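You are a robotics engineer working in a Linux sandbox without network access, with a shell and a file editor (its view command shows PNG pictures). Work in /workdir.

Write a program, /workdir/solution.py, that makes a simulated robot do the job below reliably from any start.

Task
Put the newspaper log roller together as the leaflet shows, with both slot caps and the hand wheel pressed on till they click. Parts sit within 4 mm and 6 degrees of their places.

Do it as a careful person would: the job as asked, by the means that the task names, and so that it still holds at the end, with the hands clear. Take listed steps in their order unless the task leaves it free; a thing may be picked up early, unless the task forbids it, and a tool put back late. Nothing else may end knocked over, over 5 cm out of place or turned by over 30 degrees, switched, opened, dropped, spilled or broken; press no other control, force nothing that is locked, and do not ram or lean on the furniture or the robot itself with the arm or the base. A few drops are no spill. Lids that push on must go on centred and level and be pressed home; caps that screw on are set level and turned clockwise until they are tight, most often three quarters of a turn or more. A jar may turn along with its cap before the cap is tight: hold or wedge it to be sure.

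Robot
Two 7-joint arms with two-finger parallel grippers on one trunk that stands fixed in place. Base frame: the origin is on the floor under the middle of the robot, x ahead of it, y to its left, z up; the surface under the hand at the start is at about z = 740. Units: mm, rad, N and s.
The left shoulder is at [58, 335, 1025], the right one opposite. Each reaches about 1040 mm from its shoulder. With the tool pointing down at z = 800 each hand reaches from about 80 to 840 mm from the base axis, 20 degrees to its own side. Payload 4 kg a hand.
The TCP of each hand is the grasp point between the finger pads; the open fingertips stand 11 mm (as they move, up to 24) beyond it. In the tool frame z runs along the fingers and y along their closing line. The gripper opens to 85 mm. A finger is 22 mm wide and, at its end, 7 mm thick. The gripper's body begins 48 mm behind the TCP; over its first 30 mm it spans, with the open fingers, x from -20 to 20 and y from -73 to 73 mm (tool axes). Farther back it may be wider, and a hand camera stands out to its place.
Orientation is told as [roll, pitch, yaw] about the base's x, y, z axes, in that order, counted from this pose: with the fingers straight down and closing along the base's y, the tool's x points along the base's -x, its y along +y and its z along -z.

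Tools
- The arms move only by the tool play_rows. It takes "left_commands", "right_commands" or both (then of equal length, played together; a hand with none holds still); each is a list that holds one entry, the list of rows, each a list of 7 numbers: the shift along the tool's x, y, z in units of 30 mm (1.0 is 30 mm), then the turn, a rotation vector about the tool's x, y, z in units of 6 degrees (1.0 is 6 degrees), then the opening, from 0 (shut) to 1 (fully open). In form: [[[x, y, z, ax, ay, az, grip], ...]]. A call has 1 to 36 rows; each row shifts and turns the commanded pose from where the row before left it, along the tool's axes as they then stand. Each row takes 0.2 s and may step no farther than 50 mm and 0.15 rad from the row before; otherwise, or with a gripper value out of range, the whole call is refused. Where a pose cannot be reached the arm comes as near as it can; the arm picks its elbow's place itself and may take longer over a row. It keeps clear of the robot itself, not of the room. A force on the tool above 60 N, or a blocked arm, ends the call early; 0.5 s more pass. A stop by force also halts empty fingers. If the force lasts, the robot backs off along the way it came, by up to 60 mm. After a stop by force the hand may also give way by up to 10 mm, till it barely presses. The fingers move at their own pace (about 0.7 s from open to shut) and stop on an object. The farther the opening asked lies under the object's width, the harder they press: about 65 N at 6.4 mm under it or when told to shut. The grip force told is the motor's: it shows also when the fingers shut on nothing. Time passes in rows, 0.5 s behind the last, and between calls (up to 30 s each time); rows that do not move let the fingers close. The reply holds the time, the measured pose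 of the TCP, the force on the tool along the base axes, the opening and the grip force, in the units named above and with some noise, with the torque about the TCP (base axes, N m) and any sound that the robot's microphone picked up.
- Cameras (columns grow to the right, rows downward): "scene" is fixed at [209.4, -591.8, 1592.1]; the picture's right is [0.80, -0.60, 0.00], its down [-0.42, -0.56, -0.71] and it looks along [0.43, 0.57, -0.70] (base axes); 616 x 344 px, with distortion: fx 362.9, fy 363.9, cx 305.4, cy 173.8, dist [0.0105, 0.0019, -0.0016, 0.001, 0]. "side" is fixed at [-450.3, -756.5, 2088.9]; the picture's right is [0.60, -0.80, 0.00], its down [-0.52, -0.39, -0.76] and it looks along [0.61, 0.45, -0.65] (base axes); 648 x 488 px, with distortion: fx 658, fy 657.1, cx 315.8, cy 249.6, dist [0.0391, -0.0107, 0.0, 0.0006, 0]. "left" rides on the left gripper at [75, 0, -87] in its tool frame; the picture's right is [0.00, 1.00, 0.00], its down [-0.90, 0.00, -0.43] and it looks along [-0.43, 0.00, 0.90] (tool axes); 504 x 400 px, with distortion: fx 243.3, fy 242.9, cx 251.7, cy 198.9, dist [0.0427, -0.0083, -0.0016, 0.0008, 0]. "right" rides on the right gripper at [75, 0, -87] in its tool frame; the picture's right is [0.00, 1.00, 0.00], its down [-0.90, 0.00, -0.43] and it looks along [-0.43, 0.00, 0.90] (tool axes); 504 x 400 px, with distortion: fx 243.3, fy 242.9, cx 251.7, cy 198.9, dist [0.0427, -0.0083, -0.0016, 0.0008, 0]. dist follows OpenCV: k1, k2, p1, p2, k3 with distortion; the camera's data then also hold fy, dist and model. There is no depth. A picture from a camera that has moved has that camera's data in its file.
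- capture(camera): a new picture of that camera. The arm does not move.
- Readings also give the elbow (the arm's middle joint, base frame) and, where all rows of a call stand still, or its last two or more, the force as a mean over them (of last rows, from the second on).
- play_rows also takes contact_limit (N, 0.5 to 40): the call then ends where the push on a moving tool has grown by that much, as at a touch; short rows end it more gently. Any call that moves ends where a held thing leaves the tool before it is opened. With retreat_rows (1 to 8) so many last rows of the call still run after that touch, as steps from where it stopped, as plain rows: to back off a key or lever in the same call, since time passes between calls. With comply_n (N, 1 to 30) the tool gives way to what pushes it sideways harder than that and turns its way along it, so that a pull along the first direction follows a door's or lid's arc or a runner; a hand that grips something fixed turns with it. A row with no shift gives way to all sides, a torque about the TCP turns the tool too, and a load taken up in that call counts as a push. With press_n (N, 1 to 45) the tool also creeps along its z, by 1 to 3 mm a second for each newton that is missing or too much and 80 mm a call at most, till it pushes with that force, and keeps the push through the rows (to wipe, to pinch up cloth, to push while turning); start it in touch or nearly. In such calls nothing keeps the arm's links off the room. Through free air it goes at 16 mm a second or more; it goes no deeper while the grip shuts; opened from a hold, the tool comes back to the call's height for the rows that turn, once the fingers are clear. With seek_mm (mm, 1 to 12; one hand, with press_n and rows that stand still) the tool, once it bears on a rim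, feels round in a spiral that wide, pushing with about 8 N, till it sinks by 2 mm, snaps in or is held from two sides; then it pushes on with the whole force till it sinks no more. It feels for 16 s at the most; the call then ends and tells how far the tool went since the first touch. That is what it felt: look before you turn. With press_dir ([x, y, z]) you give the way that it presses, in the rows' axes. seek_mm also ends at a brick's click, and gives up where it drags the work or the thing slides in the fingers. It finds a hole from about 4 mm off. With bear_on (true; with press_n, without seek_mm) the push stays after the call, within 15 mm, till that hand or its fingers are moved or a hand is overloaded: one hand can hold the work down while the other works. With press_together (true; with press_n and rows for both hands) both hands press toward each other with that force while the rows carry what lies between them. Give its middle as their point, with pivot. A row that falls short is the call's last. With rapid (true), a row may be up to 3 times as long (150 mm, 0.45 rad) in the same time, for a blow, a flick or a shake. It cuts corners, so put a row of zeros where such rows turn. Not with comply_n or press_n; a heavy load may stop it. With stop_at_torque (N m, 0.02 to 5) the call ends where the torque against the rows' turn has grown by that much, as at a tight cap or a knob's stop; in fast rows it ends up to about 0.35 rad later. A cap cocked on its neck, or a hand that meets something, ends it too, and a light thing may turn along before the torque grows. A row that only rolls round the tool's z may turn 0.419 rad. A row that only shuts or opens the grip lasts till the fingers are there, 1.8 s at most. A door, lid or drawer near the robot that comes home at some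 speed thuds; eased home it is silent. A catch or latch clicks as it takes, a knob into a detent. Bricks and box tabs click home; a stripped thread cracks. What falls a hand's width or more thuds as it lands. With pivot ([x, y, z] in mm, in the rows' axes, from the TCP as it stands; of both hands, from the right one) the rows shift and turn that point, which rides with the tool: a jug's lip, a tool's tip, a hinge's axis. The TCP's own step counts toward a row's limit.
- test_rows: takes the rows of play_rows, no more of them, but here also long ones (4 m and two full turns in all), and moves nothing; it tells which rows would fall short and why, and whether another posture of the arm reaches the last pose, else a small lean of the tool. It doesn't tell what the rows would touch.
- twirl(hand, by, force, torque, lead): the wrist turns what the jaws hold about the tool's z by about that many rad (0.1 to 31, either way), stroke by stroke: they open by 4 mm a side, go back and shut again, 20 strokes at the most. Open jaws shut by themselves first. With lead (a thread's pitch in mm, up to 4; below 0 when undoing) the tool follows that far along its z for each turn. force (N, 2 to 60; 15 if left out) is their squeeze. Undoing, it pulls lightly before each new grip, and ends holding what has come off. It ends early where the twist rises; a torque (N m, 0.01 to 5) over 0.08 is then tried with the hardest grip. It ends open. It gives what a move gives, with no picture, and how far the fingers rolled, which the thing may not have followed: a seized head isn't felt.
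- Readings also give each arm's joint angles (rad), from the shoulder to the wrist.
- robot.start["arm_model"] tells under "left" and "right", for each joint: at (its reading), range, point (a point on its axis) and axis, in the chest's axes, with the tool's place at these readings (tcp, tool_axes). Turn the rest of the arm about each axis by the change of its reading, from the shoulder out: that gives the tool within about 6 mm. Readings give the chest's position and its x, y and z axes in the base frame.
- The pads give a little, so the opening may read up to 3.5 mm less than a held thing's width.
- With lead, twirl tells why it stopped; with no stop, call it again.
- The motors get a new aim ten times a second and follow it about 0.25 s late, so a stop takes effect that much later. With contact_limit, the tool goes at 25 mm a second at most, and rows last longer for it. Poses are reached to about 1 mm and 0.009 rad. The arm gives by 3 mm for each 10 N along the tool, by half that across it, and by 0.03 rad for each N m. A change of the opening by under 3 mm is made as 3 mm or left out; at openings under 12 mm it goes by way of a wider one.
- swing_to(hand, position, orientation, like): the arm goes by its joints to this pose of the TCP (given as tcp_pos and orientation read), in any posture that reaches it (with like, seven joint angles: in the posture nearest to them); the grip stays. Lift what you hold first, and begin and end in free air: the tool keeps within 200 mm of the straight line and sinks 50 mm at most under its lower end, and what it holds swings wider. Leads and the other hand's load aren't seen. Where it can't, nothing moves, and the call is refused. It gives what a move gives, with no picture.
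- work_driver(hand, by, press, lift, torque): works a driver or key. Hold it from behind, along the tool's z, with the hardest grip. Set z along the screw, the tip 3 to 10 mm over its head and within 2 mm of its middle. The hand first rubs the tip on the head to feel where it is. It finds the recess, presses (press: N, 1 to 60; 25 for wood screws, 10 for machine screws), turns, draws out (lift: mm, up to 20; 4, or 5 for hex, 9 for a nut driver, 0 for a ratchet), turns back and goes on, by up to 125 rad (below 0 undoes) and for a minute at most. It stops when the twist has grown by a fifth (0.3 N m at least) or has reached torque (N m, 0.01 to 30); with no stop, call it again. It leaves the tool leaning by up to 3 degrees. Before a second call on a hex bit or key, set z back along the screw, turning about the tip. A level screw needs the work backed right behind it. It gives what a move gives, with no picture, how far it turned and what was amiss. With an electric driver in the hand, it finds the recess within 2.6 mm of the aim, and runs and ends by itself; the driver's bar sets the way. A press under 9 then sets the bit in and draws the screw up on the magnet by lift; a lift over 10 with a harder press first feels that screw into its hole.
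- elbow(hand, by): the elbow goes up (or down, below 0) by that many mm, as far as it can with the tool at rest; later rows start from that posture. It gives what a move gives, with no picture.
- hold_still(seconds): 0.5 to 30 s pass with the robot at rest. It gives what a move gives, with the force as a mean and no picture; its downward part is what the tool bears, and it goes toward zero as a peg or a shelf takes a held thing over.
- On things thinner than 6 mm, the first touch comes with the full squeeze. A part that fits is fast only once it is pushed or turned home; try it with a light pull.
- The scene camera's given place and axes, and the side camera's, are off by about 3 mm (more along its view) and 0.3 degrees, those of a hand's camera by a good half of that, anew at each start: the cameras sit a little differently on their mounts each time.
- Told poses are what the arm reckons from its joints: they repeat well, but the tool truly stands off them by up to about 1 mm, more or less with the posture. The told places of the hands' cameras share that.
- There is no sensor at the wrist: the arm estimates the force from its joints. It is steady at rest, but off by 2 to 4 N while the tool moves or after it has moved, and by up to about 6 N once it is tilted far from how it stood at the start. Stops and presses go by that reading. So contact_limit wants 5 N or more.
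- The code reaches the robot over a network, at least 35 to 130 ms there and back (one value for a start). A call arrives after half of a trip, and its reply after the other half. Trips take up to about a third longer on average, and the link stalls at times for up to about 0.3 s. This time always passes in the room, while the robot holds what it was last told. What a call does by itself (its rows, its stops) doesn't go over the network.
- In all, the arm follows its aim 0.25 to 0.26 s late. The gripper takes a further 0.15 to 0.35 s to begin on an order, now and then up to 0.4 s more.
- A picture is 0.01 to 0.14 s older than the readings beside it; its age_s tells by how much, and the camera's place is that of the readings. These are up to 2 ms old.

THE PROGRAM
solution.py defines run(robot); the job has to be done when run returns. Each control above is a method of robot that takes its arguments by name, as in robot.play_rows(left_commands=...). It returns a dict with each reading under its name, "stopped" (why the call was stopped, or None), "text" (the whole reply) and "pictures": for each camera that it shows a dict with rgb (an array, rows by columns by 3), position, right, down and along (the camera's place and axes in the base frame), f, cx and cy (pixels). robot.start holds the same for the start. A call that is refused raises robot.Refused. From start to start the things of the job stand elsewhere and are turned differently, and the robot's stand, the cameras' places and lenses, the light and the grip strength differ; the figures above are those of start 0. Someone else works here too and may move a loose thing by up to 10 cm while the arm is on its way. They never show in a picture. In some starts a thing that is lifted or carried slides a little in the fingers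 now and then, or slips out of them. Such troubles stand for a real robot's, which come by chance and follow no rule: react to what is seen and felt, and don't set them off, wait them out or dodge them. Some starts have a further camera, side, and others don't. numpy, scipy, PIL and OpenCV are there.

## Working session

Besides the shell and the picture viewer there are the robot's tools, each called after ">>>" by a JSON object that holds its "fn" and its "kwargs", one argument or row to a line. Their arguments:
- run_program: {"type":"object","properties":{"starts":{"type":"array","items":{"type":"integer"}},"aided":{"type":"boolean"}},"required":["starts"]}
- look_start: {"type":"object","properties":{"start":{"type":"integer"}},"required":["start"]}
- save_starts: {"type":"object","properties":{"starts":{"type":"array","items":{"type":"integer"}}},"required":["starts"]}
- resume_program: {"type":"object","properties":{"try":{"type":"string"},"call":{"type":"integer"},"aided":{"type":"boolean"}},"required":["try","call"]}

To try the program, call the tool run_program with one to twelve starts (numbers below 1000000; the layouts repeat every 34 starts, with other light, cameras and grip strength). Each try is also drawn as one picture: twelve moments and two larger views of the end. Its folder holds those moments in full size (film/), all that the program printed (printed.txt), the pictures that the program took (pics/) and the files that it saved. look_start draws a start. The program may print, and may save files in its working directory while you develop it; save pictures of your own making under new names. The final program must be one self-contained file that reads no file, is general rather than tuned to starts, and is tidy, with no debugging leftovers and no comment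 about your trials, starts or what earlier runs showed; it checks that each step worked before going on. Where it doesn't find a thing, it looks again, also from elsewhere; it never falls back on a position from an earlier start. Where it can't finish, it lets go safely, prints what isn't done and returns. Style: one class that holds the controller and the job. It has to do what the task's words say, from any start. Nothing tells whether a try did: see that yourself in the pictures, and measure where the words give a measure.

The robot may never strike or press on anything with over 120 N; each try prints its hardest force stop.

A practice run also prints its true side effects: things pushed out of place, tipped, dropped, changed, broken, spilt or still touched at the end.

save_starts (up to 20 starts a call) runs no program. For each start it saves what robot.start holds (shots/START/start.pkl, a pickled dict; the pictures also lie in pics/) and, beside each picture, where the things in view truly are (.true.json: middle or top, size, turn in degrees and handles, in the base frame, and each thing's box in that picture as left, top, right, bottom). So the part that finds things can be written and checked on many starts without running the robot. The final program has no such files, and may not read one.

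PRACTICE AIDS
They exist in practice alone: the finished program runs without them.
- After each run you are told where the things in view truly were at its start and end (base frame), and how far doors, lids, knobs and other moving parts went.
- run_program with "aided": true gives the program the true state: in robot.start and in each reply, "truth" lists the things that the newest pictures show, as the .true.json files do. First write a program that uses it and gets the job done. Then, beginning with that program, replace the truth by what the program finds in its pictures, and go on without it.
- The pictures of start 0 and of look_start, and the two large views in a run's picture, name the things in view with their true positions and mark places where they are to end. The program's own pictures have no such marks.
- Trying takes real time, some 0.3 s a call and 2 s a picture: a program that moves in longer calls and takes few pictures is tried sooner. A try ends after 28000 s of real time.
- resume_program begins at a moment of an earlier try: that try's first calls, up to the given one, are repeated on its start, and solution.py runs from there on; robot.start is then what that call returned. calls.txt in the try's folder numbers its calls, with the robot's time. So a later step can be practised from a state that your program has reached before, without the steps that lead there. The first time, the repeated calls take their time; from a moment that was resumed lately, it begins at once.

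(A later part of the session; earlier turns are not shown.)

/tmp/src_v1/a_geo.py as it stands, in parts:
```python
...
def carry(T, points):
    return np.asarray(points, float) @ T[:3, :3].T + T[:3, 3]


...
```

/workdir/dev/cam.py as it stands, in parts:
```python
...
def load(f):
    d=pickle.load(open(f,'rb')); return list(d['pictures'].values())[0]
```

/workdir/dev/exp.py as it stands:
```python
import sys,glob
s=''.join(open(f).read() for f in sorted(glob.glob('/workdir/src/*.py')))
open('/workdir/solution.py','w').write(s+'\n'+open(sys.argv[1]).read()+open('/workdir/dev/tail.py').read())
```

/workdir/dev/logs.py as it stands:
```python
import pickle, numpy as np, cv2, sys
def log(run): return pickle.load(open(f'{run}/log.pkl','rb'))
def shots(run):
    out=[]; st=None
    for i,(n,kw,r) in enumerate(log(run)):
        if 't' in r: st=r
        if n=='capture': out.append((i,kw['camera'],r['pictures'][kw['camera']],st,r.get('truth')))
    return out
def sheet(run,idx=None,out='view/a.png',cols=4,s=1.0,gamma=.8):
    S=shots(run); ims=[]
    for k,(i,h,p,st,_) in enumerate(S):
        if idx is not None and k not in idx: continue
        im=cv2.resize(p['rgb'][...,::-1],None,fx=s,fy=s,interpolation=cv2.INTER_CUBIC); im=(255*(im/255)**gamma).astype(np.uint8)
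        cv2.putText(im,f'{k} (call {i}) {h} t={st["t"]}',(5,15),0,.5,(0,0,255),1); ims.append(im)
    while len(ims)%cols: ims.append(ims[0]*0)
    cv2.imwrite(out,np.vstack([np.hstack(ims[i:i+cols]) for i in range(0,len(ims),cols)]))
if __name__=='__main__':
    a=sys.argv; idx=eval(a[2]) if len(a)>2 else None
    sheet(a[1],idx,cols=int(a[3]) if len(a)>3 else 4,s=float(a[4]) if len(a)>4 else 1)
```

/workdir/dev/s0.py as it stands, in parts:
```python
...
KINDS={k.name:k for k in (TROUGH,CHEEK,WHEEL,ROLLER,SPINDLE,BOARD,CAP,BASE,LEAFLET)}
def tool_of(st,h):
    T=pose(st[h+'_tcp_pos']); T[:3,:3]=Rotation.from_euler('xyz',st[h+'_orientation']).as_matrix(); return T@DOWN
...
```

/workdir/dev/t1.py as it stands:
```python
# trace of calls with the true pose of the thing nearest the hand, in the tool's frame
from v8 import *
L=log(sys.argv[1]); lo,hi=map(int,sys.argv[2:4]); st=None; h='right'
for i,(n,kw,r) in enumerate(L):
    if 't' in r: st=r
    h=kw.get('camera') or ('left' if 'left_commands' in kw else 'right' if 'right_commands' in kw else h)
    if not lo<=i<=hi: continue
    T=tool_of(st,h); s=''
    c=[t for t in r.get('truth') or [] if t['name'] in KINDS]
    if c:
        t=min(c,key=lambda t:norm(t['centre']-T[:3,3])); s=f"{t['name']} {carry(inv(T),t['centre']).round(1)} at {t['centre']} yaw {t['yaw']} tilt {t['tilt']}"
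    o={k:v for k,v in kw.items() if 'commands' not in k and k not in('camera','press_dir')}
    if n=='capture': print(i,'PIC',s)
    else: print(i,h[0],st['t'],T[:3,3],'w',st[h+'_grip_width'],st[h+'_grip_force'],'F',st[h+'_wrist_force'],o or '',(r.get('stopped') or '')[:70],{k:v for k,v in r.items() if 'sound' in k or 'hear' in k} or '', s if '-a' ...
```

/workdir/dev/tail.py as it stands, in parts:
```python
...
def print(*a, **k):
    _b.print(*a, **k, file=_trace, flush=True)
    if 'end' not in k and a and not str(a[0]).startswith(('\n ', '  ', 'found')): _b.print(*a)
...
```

View /workdir/start0/pics/000_scene.png

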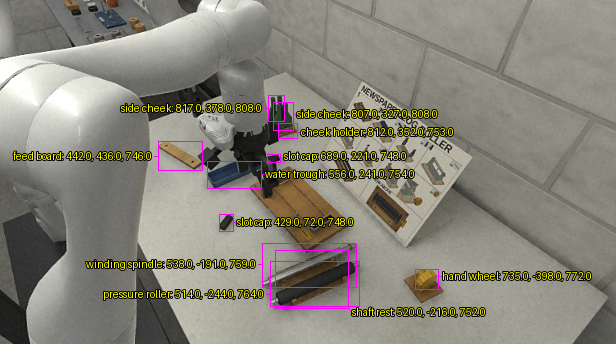

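```bash
cd /workdir && ls runs view | head -80 && cat runs/017_start0/trace.txt && cat dev/s0.py dev/t1.py dev/exp.py dev/logs.py
```

```text
runs:
002_start1
004_start30
005_start30
006_start30
007_start30
008_start30
009_start0
009_start5
010_start0
010_start1
010_start13
010_start15
010_start17
010_start2
010_start25
010_start27
010_start28
010_start30
010_start4
010_start5
011_start30
012_start30
013_start30
014_start30
015_start30
016_start30
017_start0
017_start1
017_start2
017_start3
017_start4
017_start5

view:
a.png
b.png
leaf0.png
leaf1.png
leaf2.png
leaf3.png
leaf4.png
leaf5.png
leaf6.pngcat: runs/017_start0/trace.txt: No such file or directory
```

```bash
cd /workdir && ls runs/017_start0 && cat runs/017_start0/printed.txt | cut -c1-200 | head -120; cat dev/s0.py dev/t1.py dev/exp.py dev/logs.py
```

```text
calls.txt
film
film.png
log.pkl
pics
printed.txt
snap.pkl
solution.py
found [('rough', [559.0, 241.0, 754.0], 0, 0.75), ('cheek', [819.0, 378.0, 808.0], 0, 0.81), ('cheek', [809.0, 327.0, 808.0], 0, 0.79), ('wheel', [738.0, -398.0, 772.0], 0, 0.84), ('oller', [517.0, -2

 40 water trough left 0.2 55 81 [ 0. -1. 15.] [ 0.    0.1  -0.99]
   seen 0.65 [0.4 0.8]   seen 0.73 [0.2 0.2]
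   load [ 0.4  0.6 -0.3] [-0.1 -0.   0. ] 0.79 drift [-0.7 -0.   0.4]
   load [-0.7 -0.3  3.5] [0.  0.5 0.2] 0.77 drift [-0.1 -0.1  0.3]
   load [-0.3 -0.2 -3.5] [-0.  -2.9  0.5] 0.82 drift [-0.3  0.3  0.5]
   load [-0.7 -0.1  3.5] [0.  0.1 0.1] 0.76 drift [-0.1 -0.1  0.2]
   inserted False [-1.  -0.9  0.1] [0.4, -2.2, 2.9] None

 105 side cheek left 1.0 12 38 [ 3.  0. 55.] [-0.31  0.   -0.95]
   seen 0.72 [1.9 0.1]   seen 0.79 [0.2 0.1]
   load [-0.1  0.3 -0.1] [-0.1  0.1  0.1] 0.77 drift [-0.6 -0.5 -0.1]
   load [0.3 0.3 0. ] [ 0.  -0.2  0.1] 0.78 drift [-0.5 -0.5 -0.1]
   inserted True [ 0.3 -0.4 17.7] [-1.5, -0.8, -1.4] None
   sought [ 1.9 -0.1  1.4] [-12.2, 4.1, 9.1] None 

 153 side cheek left 1.0 12 38 [ 3.  0. 55.] [-0.31  0.   -0.95]
   seen 0.74 [1.8 0.1]   seen 0.83 [0.1 0.3]
   load [-0.2  0.2  0.5] [-0.3 -0.1 -0. ] 0.77 drift [-0.6 -0.9 -0.6]
   load [ 1.   0.1 -0.7] [-0.2  0.4  0. ] 0.75 drift [-0.7 -1.  -0.3]
   inserted False [0.4 0.  2.2] [-3.2, 1.1, 3.0] None

 184 winding spindle left 1.1 22 48 [  0. -18. -17.] [ 0.   -0.1   0.99]
   seen 0.7 [1.6 0.1]   seen 0.7 [0.3 0.1]
   load [-0.3  0.6 -0.5] [-0.2  0.  -0.1] 0.89 drift [-0.9 -0.3 -0.2]
   load [0.1 0.4 1.4] [-0.2  0.3  0. ] 0.88 drift [-0.7 -0.1 -0.1]
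   load [-0.3  0.5 -0.6] [-0.2 -0.2  0. ] 0.87 drift [-0.3 -0.3 -0.1]
   load [-0.4  0.3  0.2] [-0.1  0.2 -0. ] 0.87 drift [-1.  -0.2 -0.4]
   inserted False [-0.3 -0.3  0.9] [-4.1, -0.8, 3.0] None

 224 pressure roller right 0.9 32 58 [  0. -19.  14.] [ 0.   -0.1  -0.99]
   seen 0.72 [1.4 0.1]   seen 0.74 [0.3 0. ]
   load [-2.2 -0.2 -1.3] [ 0.  -1.5 -0. ] 0.9 drift [-2.1  0.9  0.3]
   load [-4.8 -0.1  0.7] [ 0.   2.4 -0.1] 0.76 drift [-1.6  0.5 -0.1]
   load [-2.1  0.  -2.3] [ 0.  -2.1 -0.1] 0.81 drift [-1.7  0.7  0.1]
   load [ 0.6 -0.1 -1.4] [ 0.  -0.1 -0.1] 0.74 drift [-1.7  0.4 -0. ]
   inserted False [-0.9  0.3  0.7] [0.0, 1.6, -1.1] None

 269 slot cap right 0.0 19 45 [ 0.  0. 19.] [ 0.  0. -1.]
   seen 0.83 [1.8 1.9]   seen 0.83 [0.1 0.2]
   load [-0.1 -0.4  3.1] [ 0.1 -4.4 -0.1] 0.85 drift [-0.4 -0.3  0.1]
   load [-1.  -0.3  1.5] [ 0.1  0.4 -0.1] 0.91 drift [-0.6 -0.4 -0.2]
   load [-1.4 -0.2  1.1] [ 0.1  0.4 -0.1] 0.94 drift [-0.3 -0.5  0.3]
   inserted True [0.4 1.  9.1] [-0.6, 0.7, 0.0] None
   sought [-2.5 -1.8  0.3] [0.7, 1.8, 0.3] None stopped in row 2 (right hand): it sank and bears again, or is held fro
   pressed 22 [ 640.7 -112.8  895.4] [-0.5, 1.2, -0.6] snap True
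   eased True [-0.3 -0.4 -0.8] [-3.1, 2.1, 0.1]

 311 slot cap left 0.0 19 45 [ 0.  0. 19.] [ 0.  0. -1.]
   seen 0.82 [1.7 0.3]
the slot cap is no longer where it was 324.8 None None
found [('wheel', [738.0, -398.0, 772.0], 0, 0.86), ('board', [444.0, 436.0, 746.0], 0, 0.87), ('t cap', [682.0, 319.0, 748.0], 0, 0.91)]

 366 slot cap left 0.0 19 45 [ 0.  0. 19.] [ 0.  0. -1.]
   seen 0.82 [1.4 0.2]   seen 0.85 [0.3 0.2]
   load [-1.   0.1  2.5] [-0.  -0.2  0.1] 0.86 drift [-0.2 -0.4 -0.8]
   load [-0.9  0.3  2.5] [-0.1 -0.1  0.1] 0.82 drift [-0.4 -0.7 -0.5]
   inserted True [-0.9  0.3  7.7] [-3.1, -1.3, 0.0] None
   sought [-2.1 -0.8  0. ] [-1.5, -0.6, 2.2] None stopped in row 2 (left hand): it sank and bears again, or is held from
   pressed 22 [640.9 110.9 897.1] [-2.2, -0.8, 2.9] None True
   pressed 31 [641.1 110.9 895.9] [-2.5, -0.8, 4.1] snap True
   eased True [ 0.5 -0.3 -0.6] [-0.6, -1.8, 2.7]

 409 feed board left 0.7 36 62 [  0. -12.  22.] [ 0.  0. -1.]
   seen 0.83 [2.5 0.1]   seen 0.9 [0.1 0.1]
   load [-0.4  0.4  0. ] [-0.1 -0.8  0.1] 0.99 drift [-0.9  0.  -0.1]
   load [-0.2  0.4  0.4] [-0.1  0.   0.1] 0.98 drift [-0.3  0.2  0.1]
   inserted True [ 0.1  0.4 15.9] [-2.1, -1.1, 0.8] None
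   sought [-2.  -1.9 -0.1] [-1.1, -2.0, 2.0] None stopped in row 2 (left hand): it sank and bears again, or is held from

 445 hand wheel right 0.6 52 78 [ 0. -8. 10.] [ 0.  0. -1.]
   seen 0.7 [2.6 1.1]   seen 0.7 [0.7 0.2]
   load [-0.2  0.1  0.3] [-0.  -0.3  0.1] 0.86 drift [ 0.2 -0.1  0. ]
   load [-0.2  0.   0.3] [-0.  -0.1  0.1] 0.73 drift [ 0.1 -0.1  0. ]
   inserted True [-0.5 -9.5  0. ] [-0.3, -0.1, -1.3] None
   sought [-1.2  1.9  0.5] [-0.3, -0.7, -1.8] None stopped in row 2 (right hand): it sank and bears again, or is held fro
   pressed 22 [ 640.9 -155.9  831.5] [-1.0, -2.6, -1.9] None True
   pressed 31 [ 640.8 -154.   831.3] [-0.5, -2.7, -2.6] snap True
   eased True [-1.4  3.6  0.4] [-4.5, -0.3, 0.8]
cpu 118.0 calls 285 pictures 97
# snapshots of a run, as objects
import sys,time,glob; sys.path.insert(0,'dev')
from logs import *
exec(''.join(open(f'src/{n}.py').read() for n in ('a_geo','b_parts','c_vision','d_reach','e_job')))
np.set_printoptions(suppress=True,precision=1,linewidth=200)
KINDS={k.name:k for k in (TROUGH,CHEEK,WHEEL,ROLLER,SPINDLE,BOARD,CAP,BASE,LEAFLET)}
def tool_of(st,h):
    T=pose(st[h+'_tcp_pos']); T[:3,:3]=Rotation.from_euler('xyz',st[h+'_orientation']).as_matrix(); return T@DOWN
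def heavy(d):
    if d is None: return None
    if 'rest' in d: return Data(shape=KINDS[d['rest']].lies[0].rest,T=d['T'])
    k=KINDS[d['kind']]
    if 'gripped' in d: return Data(kind=k,shape=k.shape,hold=k.grips[d['hold']],gripped=d['gripped'],in_hand=d['in_hand'])
    return thing_at(k,d['T'],None if d['way'] is None else k.lies[d['way']])
def snaps(run,keep=lambda d:True):
    L=log(run)
    for n,d in enumerate(pickle.load(open(run+'/snap.pkl','rb'))):
        d['n']=n
        if not keep(d): continue
        h=d['hand']; r=L[d['call']][2]; st=next(x[2] for x in L[d['call']::-1] if 't' in x[2]); p=r['pictures'][h]
        v=view_of(p,h,tool_of(st,h),st[h+'_grip_width'],d['mounts'][h]); v.rgb=p['rgb']
        yield Data(run=run,n=n,call=d['call'],by=d['by'],hand=h,view=v,tool=v.gripper.T,st=st,truth=r.get('truth') or [],held=heavy(d['held']),mounts=d['mounts'],**{k:[heavy(x) for x in d[k]] for k in('machine','scenery','loose')})
def middle(kind,T): return carry(T,(0,-14,0) if kind is SPINDLE else (0,0,0))
def true_of(s,kind,T):
    c=[t for t in s.truth if t['name']==kind.name]
    return min(c,key=lambda t:norm(t['centre']-middle(kind,T))) if c else None
def true_base(s): 
    p=s.machine[0].T[:3,3]; return np.array([round((p[0]-640)/50)*50+640,round(p[1]/50)*50,740.])
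def draw(v,things,s=2,others=None,gamma=.8,at=None,size=100):
    im=cv2.resize(v.rgb[...,::-1],None,fx=s,fy=s,interpolation=cv2.INTER_CUBIC); im=(255*(im/255)**gamma).astype(np.uint8)
    for t in things:
        P,_,_=edges_in_sight(v,t,things if others is None else others)
        if len(P):
            for u in project(v,P): cv2.circle(im,tuple(np.round(((u+.5)*s-.5)*16).astype(int)),12,(0,0,255),-1,cv2.LINE_AA,4)
    if at is not None:
        x,y=(project(v,np.array([at],float))[0]*s).astype(int); r=size*s; im=np.pad(im,((r,r),(r,r),(0,0)))[max(y,0):max(y,0)+2*r,max(x,0):max(x,0)+2*r]
        im=np.pad(im,((0,2*r-im.shape[0]),(0,2*r-im.shape[1]),(0,0)))
    return np.ascontiguousarray(im)
def label(im,t): cv2.putText(im,t,(4,14),0,.45,(0,255,255),1); return im
def tile(ims,cols,out='view/a.png'):
    ims=list(ims)
    while len(ims)%cols: ims.append(ims[0]*0)
    cv2.imwrite(out,np.vstack([np.hstack(ims[i:i+cols]) for i in range(0,len(ims),cols)]))
def recalibrated(run,keep):
    """snapshots with the present calibration code applied"""
    S=list(snaps(run,lambda d:d['n']<10 or keep(d))); vs=[s.view for s in S[:10]]; old=S[-1].machine[0].T; base=thing_at(BASE,old,BASE.lies[0])
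    fit([(v,base) for v in vs],[lying(base)],[],10); M=calibrate(vs,base)
    for s in S[10:]:
        s.view.T=s.view.T@inv(s.mounts[s.hand])@M[s.hand]; s.mounts=M
        for t,st in zip(s.machine,[Data(T=SAME)]+STEPS): t.T=base.T@st.T
    return S[10:]
# trace of calls with the true pose of the thing nearest the hand, in the tool's frame
from v8 import *
L=log(sys.argv[1]); lo,hi=map(int,sys.argv[2:4]); st=None; h='right'
for i,(n,kw,r) in enumerate(L):
    if 't' in r: st=r
    h=kw.get('camera') or ('left' if 'left_commands' in kw else 'right' if 'right_commands' in kw else h)
    if not lo<=i<=hi: continue
    T=tool_of(st,h); s=''
    c=[t for t in r.get('truth') or [] if t['name'] in KINDS]
    if c:
        t=min(c,key=lambda t:norm(t['centre']-T[:3,3])); s=f"{t['name']} {carry(inv(T),t['centre']).round(1)} at {t['centre']} yaw {t['yaw']} tilt {t['tilt']}"
    o={k:v for k,v in kw.items() if 'commands' not in k and k not in('camera','press_dir')}
    if n=='capture': print(i,'PIC',s)
    else: print(i,h[0],st['t'],T[:3,3],'w',st[h+'_grip_width'],st[h+'_grip_force'],'F',st[h+'_wrist_force'],o or '',(r.get('stopped') or '')[:70],{k:v for k,v in r.items() if 'sound' in k or 'hear' in k} or '', s if '-a' in sys.argv else '')
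import sys,glob
s=''.join(open(f).read() for f in sorted(glob.glob('/workdir/src/*.py')))
open('/workdir/solution.py','w').write(s+'\n'+open(sys.argv[1]).read()+open('/workdir/dev/tail.py').read())
import pickle, numpy as np, cv2, sys
def log(run): return pickle.load(open(f'{run}/log.pkl','rb'))
def shots(run):
    out=[]; st=None
    for i,(n,kw,r) in enumerate(log(run)):
        if 't' in r: st=r
        if n=='capture': out.append((i,kw['camera'],r['pictures'][kw['camera']],st,r.get('truth')))
    return out
def sheet(run,idx=None,out='view/a.png',cols=4,s=1.0,gamma=.8):
    S=shots(run); ims=[]
    for k,(i,h,p,st,_) in enumerate(S):
        if idx is not None and k not in idx: continue
        im=cv2.resize(p['rgb'][...,::-1],None,fx=s,fy=s,interpolation=cv2.INTER_CUBIC); im=(255*(im/255)**gamma).astype(np.uint8)
        cv2.putText(im,f'{k} (call {i}) {h} t={st["t"]}',(5,15),0,.5,(0,0,255),1); ims.append(im)
    while len(ims)%cols: ims.append(ims[0]*0)
    cv2.imwrite(out,np.vstack([np.hstack(ims[i:i+cols]) for i in range(0,len(ims),cols)]))
if __name__=='__main__':
    a=sys.argv; idx=eval(a[2]) if len(a)>2 else None
    sheet(a[1],idx,cols=int(a[3]) if len(a)>3 else 4,s=float(a[4]) if len(a)>4 else 1)
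```

```bash
cd /workdir && cat > /tmp/q.py <<'EOF'
import pickle,glob,collections,re,numpy as np
for f in sorted(glob.glob('shots/*/start.pkl'))[:40:6]:
    s=pickle.load(open(f,'rb')); print(f,s.get('chest position'),s.get('chest axes'),np.round(s['arm_model']['left']['joints'][1]['point'] if 'joints' in s['arm_model']['left'] else 0,1))
print(s.keys()); print(str(s['arm_model']['left'])[:700])
C=collections.Counter()
for r in sorted(glob.glob('runs/017_*')):
    for n,kw,x in pickle.load(open(r+'/log.pkl','rb')):
        if 'seek_mm' in kw: print(r[-6:],x['t'],x['stopped'],'|',{k:v for k,v in x.items() if not re.match('left|right|chest|truth|pictures|text|t$|stopped',k)})
        elif x.get('stopped'): C[re.sub(r'[-\d.]+','#',x['stopped'])]+=1
print(C)
EOF
python3 /tmp/q.py | cut -c1-420
```

```text
shots/0/start.pkl [0.1, -0.0, 1024.6] [[1.0, 0.0, 0.0], [0.0, 1.0, 0.0], [0.0, 0.0, 1.0]] 0
shots/14/start.pkl [0.1, -0.1, 1024.7] [[1.0, 0.0, 0.0], [0.0, 1.0, 0.0], [0.0, 0.0, 1.0]] 0
shots/2/start.pkl [-0.1, 0.1, 1024.8] [[1.0, 0.0004, 0.0], [-0.0004, 1.0, 0.0], [0.0, 0.0, 1.0]] 0
shots/25/start.pkl [0.1, 0.0, 1024.7] [[1.0, 0.0004, 0.0], [-0.0004, 1.0, 0.0], [0.0, 0.0, 1.0]] 0
shots/30/start.pkl [-0.2, -0.2, 1024.6] [[1.0, 0.0004, 0.0], [-0.0004, 1.0, 0.0], [0.0, 0.0, 1.0]] 0
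shots/6/start.pkl [0.2, 0.2, 1024.8] [[1.0, 0.0004, 0.0], [-0.0004, 1.0, 0.0], [0.0, 0.0, 1.0]] 0
dict_keys(['stopped', 'text', 't', 'left_tcp_pos', 'left_orientation', 'left_wrist_force', 'left_torque', 'left_grip_width', 'left_grip_force', 'left_joint angles', 'left_elbow', 'right_tcp_pos', 'right_orientation', 'right_wrist_force', 'right_torque', 'right_grip_width', 'right_grip_force', 'right_joint angles', 'right_elbow', 'chest position', 'chest axes', 'pictures', 'arm_model'])
{'at': [0.03054, 0.18431, -0.39985, 1.51966, 0.07383, 1.45473, 2.70875], 'range': [[-3.05433, 3.05433], [-2.19911, 2.19911], [-3.05433, 3.05433], [0.03491, 2.53073], [-3.05433, 3.05433], [-2.04204, 2.04204], [-3.05433, 3.05433]], 'point': [[60.0, 330.0, -128.4], [60.2, 335.4, 0.0], [98.9, 340.6, 206.8], [134.8, 333.6, 414.1], [320.1, 241.0, 389.8], [415.5, 196.7, 377.3], [415.2, 197.0, 209.8]], 'axis': [[0.0, 0.0, -1
start0 146.9 None | {'the left tool went since the first touch': [2.0, 0.2, 0.5]}
start0 301.0 stopped in row 2 (right hand): it sank and bears again, or is held from two sides; the commanded pose is now the measured one | {'the right tool went since the first touch': [-2.4, -2.5, -8.6]}
start0 395.1 stopped in row 2 (left hand): it sank and bears again, or is held from two sides; the commanded pose is now the measured one | {'the left tool went since the first touch': [-1.5, -0.9, -7.5]}
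start0 439.6 stopped in row 2 (left hand): it sank and bears again, or is held from two sides; the commanded pose is now the measured one | {'the left tool went since the first touch': [-2.7, -1.9, -16.0]}
start0 476.4 stopped in row 2 (right hand): it sank and bears again, or is held from two sides; the commanded pose is now the measured one | {'the right tool went since the first touch': [-0.7, 11.0, 0.4]}
start1 149.7 None | {'the left tool went since the first touch': [1.3, 0.5, 0.0]}
start1 197.8 None | {'the left tool went since the first touch': [2.0, 1.0, 0.3]}
start1 313.3 stopped in row 2 (right hand): it sank and bears again, or is held from two sides; the commanded pose is now the measured one | {'the right tool went since the first touch': [-1.6, 0.3, -8.4]}
start1 396.6 stopped in row 2 (left hand): it sank and bears again, or is held from two sides; the commanded pose is now the measured one | {'the left tool went since the first touch': [-3.7, 0.3, -15.9]}
start1 435.8 stopped in row 2 (right hand): it sank and bears again, or is held from two sides; the commanded pose is now the measured one | {'the right tool went since the first touch': [0.1, 10.1, 0.3]}
start2 101.2 stopped in row 2 (right hand): it sank and bears again, or is held from two sides; the commanded pose is now the measured one | {'the right tool went since the first touch': [-1.2, -2.5, -5.4]}
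start2 290.4 None | {'the right tool went since the first touch': [-2.3, -0.4, 0.2]}
start2 336.2 stopped in row 2 (left hand): it sank and bears again, or is held from two sides; the commanded pose is now the measured one | {'the left tool went since the first touch': [-4.0, -1.9, -8.9]}
start2 383.5 stopped in row 2 (left hand): it sank and bears again, or is held from two sides; the commanded pose is now the measured one | {'the left tool went since the first touch': [-3.5, -3.9, -16.4]}
start2 425.4 stopped in row 2 (right hand): it sank and bears again, or is held from two sides; the commanded pose is now the measured one | {'the right tool went since the first touch': [-4.2, 0.1, 1.5]}
start4 248.6 None | {'the right tool went since the first touch': [0.6, 0.8, -0.9]}
start4 375.9 stopped in row 2 (left hand): it sank and bears again, or is held from two sides; the commanded pose is now the measured one | {'the left tool went since the first touch': [-1.7, 0.3, -8.3]}
start5 99.0 stopped in row 2 (left hand): it sank and bears again, or is held from two sides; the commanded pose is now the measured one | {'the left tool went since the first touch': [-0.1, 0.0, -6.8]}
start5 262.9 stopped in row 2 (right hand): it sank and bears again, or is held from two sides; the commanded pose is now the measured one | {'the right tool went since the first touch': [-0.6, 0.2, -8.0]}
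start5 307.7 stopped in row 2 (left hand): it sank and bears again, or is held from two sides; the commanded pose is now the measured one | {'the left tool went since the first touch': [-2.6, -0.3, -8.7]}
Counter({"stopped in row # (right hand): the force on the tool changed by as much as was asked; the commanded pose now lies on the row's line, as far along as the tool got": 22, "stopped in row # (left hand): the force on the tool changed by as much as was asked; the commanded pose now lies on the row's line, as far along as the tool got": 21})
```

```bash
cd /workdir && cat > dev/t1.py <<'EOF'
# trace of calls with the true pose of the thing nearest the hand, in the tool's frame
from s0 import *
L=log(sys.argv[1]); lo,hi=map(int,sys.argv[2:4]); st=None; h='right'
for i,(n,kw,r) in enumerate(L):
    if 't' in r: st=r
    h=kw.get('camera') or ('left' if 'left_commands' in kw else 'right' if 'right_commands' in kw else h)
    if not lo<=i<=hi: continue
    T=tool_of(st,h); s=''
    c=[t for t in r.get('truth') or [] if t['name'] in KINDS]
    if c:
        t=min(c,key=lambda t:norm(t['centre']-T[:3,3])); s=f"{t['name']} {carry(inv(T),t['centre']).round(1)} at {t['centre']} yaw {t['yaw']} tilt {t['tilt']}"
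    o={k:v for k,v in kw.items() if 'commands' not in k and k not in('camera','press_dir')}
    if n=='capture': print(i,'PIC',s)
    else: print(i,h[0],st['t'],T[:3,3],'w',st[h+'_grip_width'],st[h+'_grip_force'],'F',st[h+'_wrist_force'],o or '',(r.get('stopped') or '')[:70],{k:v for k,v in r.items() if 'sound' in k or 'hear' in k} or '', s if '-a' in sys.argv else '')
EOF
grep -n "seek" runs/017_start0/calls.txt | cut -c1-80; python3 dev/t1.py runs/017_start0 68 82 -a; python3 dev/t1.py runs/017_start2 10 400 -a | grep -A6 -B2 "290.4"
```

```text
68 l 150.1 [ 644.  -112.2  892.4] w 17.3 0.0 F [-1.9, -2.0, -0.1]    side cheek [-26.7  -0.2  69.6] at [640.0, -112.0, 818.0] yaw -90.0 tilt 0
69 l 151.1 [ 643.4 -112.   937.3] w 17.3 0.0 F [-1.6, -1.8, 0.1]    side cheek [-40.   -0.2 112.5] at [640.0, -112.0, 818.0] yaw -90.0 tilt 0
70 l 153.1 [ 643.5 -112.3  937.4] w 85.1 0.3 F [-1.4, -1.9, 0.4]    side cheek [-40.1  -0.5 112.5] at [640.0, -112.0, 818.0] yaw -90.0 tilt 0
71 PIC side cheek [-40.1  -0.5 112.5] at [640.0, -112.0, 818.0] yaw -90.0 tilt 0
72 l 158.3 [819.  377.3 935. ] w 85.1 0.0 F [-1.7, 0.6, 1.3]    side cheek [-41.5   0.5 120. ] at [817.0, 377.0, 808.0] yaw -101.0 tilt 0
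73 l 159.9 [818.8 377.2 934.3] w 38.4 0.2 F [-1.4, 0.6, 1.5]    side cheek [-40.9   0.3 119.5] at [817.0, 377.0, 808.0] yaw -101.0 tilt 0
74 PIC side cheek [-40.9   0.3 119.5] at [817.0, 377.0, 808.0] yaw -101.0 tilt 0
75 l 163.6 [814.6 377.2 861.3] w 38.4 0.1 F [-1.5, -2.1, -0.4] {'contact_limit': 12}   side cheek [-13.9  -0.1  51.5] at [817.0, 377.0, 808.0] yaw -101.0 tilt 0
76 PIC side cheek [-13.9  -0.1  51.5] at [817.0, 377.0, 808.0] yaw -101.0 tilt 0
77 l 164.6 [815.2 377.9 864.3] w 38.4 0.0 F [-0.3, -1.8, -0.2]    side cheek [-15.8   0.5  54.1] at [817.0, 377.0, 808.0] yaw -101.0 tilt 0
78 l 166.2 [814.4 377.9 863.3] w 12.0 64.5 F [-0.4, -1.4, -0.2]    side cheek [-14.7   0.4  53.4] at [817.0, 377.0, 808.0] yaw -101.0 tilt 0
79 PIC side cheek [-14.7   0.4  53.4] at [817.0, 377.0, 808.0] yaw -101.0 tilt 0
80 l 167.7 [814.2 378.  888. ] w 12.0 64.7 F [-1.6, -1.0, -1.9]    side cheek [-14.3   0.3  53.2] at [817.0, 377.0, 833.0] yaw -101.0 tilt 0
81 l 171.2 [638.5 114.  924. ] w 12.0 64.9 F [-3.0, 0.3, -2.3]    side cheek [-14.7   0.2  53.1] at [641.0, 114.0, 869.0] yaw -90.0 tilt 0
82 PIC side cheek [-14.7   0.2  53.1] at [641.0, 114.0, 869.0] yaw -90.0 tilt 0
159 r 270.7 [ 640.7 -216.4  914.8] w 46.9 36.0 F [-0.6, 0.0, 0.2]    slot cap [-0.9  0.2 19.5] at [641.0, -211.0, 896.0] yaw -90.0 tilt 1
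160 r 272.8 [ 640.5 -217.1  903.5] w 46.9 36.1 F [0.1, 0.1, -1.2] {'contact_limit': 8} stopped in row 7 (right hand): the force on the tool changed by as muc  slot cap [-1.1  0.5 19.2] at [641.0, -212.0, 885.0] yaw -90.0 tilt 1
161 r 290.4 [ 638.2 -217.3  896.7] w 46.9 36.7 F [2.5, 0.5, 6.5] {'press_n': 10, 'seek_mm': 4}   slot cap [-1.2  0.4 20.4] at [639.0, -212.0, 877.0] yaw -91.0 tilt 1
162 r 293.5 [ 639.5 -216.9  894.7] w 46.2 36.5 F [-1.7, 1.0, -0.1] {'contact_limit': 22} stopped in row 13 (right hand): the force on the tool changed by as mu {'heard': 'snap'} slot cap [-0.4  0.1 19.6] at [640.0, -211.0, 876.0] yaw -91.0 tilt 0
163 r 294.3 [ 641.  -216.6  895.1] w 46.2 36.2 F [-1.1, 0.4, 1.4]    slot cap [-0.8 -0.1 19.9] at [641.0, -211.0, 876.0] yaw -90.0 tilt 1
164 PIC slot cap [-0.8 -0.1 19.9] at [641.0, -211.0, 876.0] yaw -90.0 tilt 1
165 r 295.7 [ 641.2 -216.6  894.2] w 51.7 0.1 F [0.6, 1.1, 0.0]    slot cap [-1.5 -1.3 18.7] at [640.0, -212.0, 876.0] yaw -90.0 tilt 0
166 r 296.9 [ 641.1 -216.9  919.8] w 51.7 0.0 F [0.3, 0.8, -1.2]    slot cap [-9.3 -1.4 43.1] at [640.0, -212.0, 876.0] yaw -90.0 tilt 0
167 r 297.8 [ 640.9 -216.2  964.5] w 51.7 0.1 F [1.0, -0.8, -1.2]    slot cap [-24.1  -1.4  85.2] at [640.0, -212.0, 876.0] yaw -90.0 tilt 0
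```

```bash
cd /workdir && python3 dev/t1.py runs/017_start0 61 68 -a;  python3 dev/t1.py runs/017_start1 10 400 -a | grep -A4 -B2 -E " 149.7 | 197.8 "; tail -3 runs/017_start0/calls.txt | cut -c1-200
```

```text
61 l 125.0 [ 638.4 -111.4  899.3] w 12.0 64.2 F [-1.5, -0.9, -1.7]    side cheek [-14.4  -0.6  53.4] at [641.0, -111.0, 844.0] yaw -90.0 tilt 0
62 PIC side cheek [-14.5   0.4  53.4] at [641.0, -112.0, 844.0] yaw -90.0 tilt 0
63 l 126.7 [ 638.5 -111.5  899.7] w 12.0 64.1 F [-1.4, -0.8, -1.7]    side cheek [-14.7   0.3  53.8] at [641.0, -112.0, 844.0] yaw -90.0 tilt 0
64 l 128.7 [ 638.4 -112.2  890.2] w 12.0 64.7 F [-1.5, -0.8, -1.4] {'contact_limit': 8} stopped in row 7 (left hand): the force on the tool changed by as much  side cheek [-15.4  -0.4  53. ] at [640.0, -112.0, 835.0] yaw -90.0 tilt 0
65 l 146.9 [ 640.  -111.9  873.9] w 12.5 65.0 F [-12.2, 4.1, 9.1] {'press_n': 10, 'seek_mm': 4}   side cheek [-15.5   0.2  52.7] at [641.0, -112.0, 819.0] yaw -90.0 tilt 1
66 PIC side cheek [-15.5   0.2  52.7] at [641.0, -112.0, 819.0] yaw -90.0 tilt 1
67 l 148.9 [ 640.1 -111.9  874. ] w 17.3 0.0 F [-2.5, -0.7, 0.6]    side cheek [-17.    0.2  53.4] at [640.0, -112.0, 818.0] yaw -90.0 tilt 0
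68 l 150.1 [ 644.  -112.2  892.4] w 17.3 0.0 F [-1.9, -2.0, -0.1]    side cheek [-26.7  -0.2  69.6] at [640.0, -112.0, 818.0] yaw -90.0 tilt 0
63 l 130.3 [ 639.3 -111.5  896.7] w 12.0 38.5 F [0.7, 0.7, -0.9]    side cheek [-10.2  -0.1  54.8] at [640.0, -111.0, 841.0] yaw -90.0 tilt 1
64 l 132.9 [ 638.9 -112.   873.5] w 12.0 38.6 F [-1.7, 0.0, 7.1] {'contact_limit': 8}   side cheek [-10.1   0.2  54.6] at [640.0, -112.0, 818.0] yaw -90.0 tilt 0
65 l 149.7 [ 640.3 -111.6  873.5] w 12.0 38.4 F [-0.6, -1.5, 7.0] {'press_n': 10, 'seek_mm': 4}   side cheek [-10.6   0.5  53.5] at [641.0, -112.0, 819.0] yaw -90.0 tilt 1
66 PIC side cheek [-10.6   0.5  53.5] at [641.0, -112.0, 819.0] yaw -90.0 tilt 1
67 l 151.7 [ 640.3 -111.5  873.3] w 16.4 0.1 F [-0.3, 0.3, 1.7]    side cheek [-11.7   0.6  54. ] at [640.0, -112.0, 818.0] yaw -90.0 tilt 0
68 l 153.1 [ 639.8 -109.3  893.6] w 16.4 0.1 F [1.3, 1.3, 1.3]    side cheek [-15.    3.2  74.1] at [640.0, -112.0, 818.0] yaw -90.0 tilt 0
69 l 154.8 [ 641.  -110.4  939.2] w 16.4 0.1 F [1.1, 0.2, -0.7]    side cheek [-25.4   2.7 118.5] at [640.0, -112.0, 818.0] yaw -90.0 tilt 0
--
85 l 177.5 [639.6 111.1 899.1] w 12.0 38.5 F [1.0, 0.3, 0.4]    side cheek [-5.2  0.2 54.9] at [640.0, 111.0, 844.0] yaw -90.0 tilt 0
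86 l 179.4 [639.6 111.7 890.7] w 12.0 38.7 F [-0.6, -0.1, 1.3] {'contact_limit': 8} stopped in row 7 (left hand): the force on the tool changed by as much  side cheek [-5.1 -0.2 54.5] at [640.0, 112.0, 836.0] yaw -90.0 tilt 0
87 l 197.8 [641.8 112.6 873.1] w 12.0 38.9 F [-4.4, 0.8, 8.8] {'press_n': 10, 'seek_mm': 4}   side cheek [-6.5  0.5 53.7] at [641.0, 112.0, 819.0] yaw -90.0 tilt 1
88 PIC side cheek [-6.5  0.5 53.7] at [641.0, 112.0, 819.0] yaw -90.0 tilt 1
89 l 200.3 [641.7 112.6 873. ] w 16.4 0.1 F [0.5, 0.2, 2.3]    side cheek [-7.5  0.5 54.5] at [640.0, 112.0, 818.0] yaw -90.0 tilt 0
90 l 202.3 [641.9 112.9 891.6] w 16.4 0.1 F [0.7, -0.4, 1.7]    side cheek [-9.6  0.7 73. ] at [640.0, 112.0, 818.0] yaw -90.0 tilt 0
91 l 203.3 [641.8 113.2 937.1] w 16.4 0.0 F [-0.2, -0.3, 0.9]    side cheek [-13.8   1.1 118.3] at [640.0, 112.0, 818.0] yaw -90.0 tilt 0
282 501.4 s play_rows
283 501.5 s capture
284 505.6 s play_rows
```

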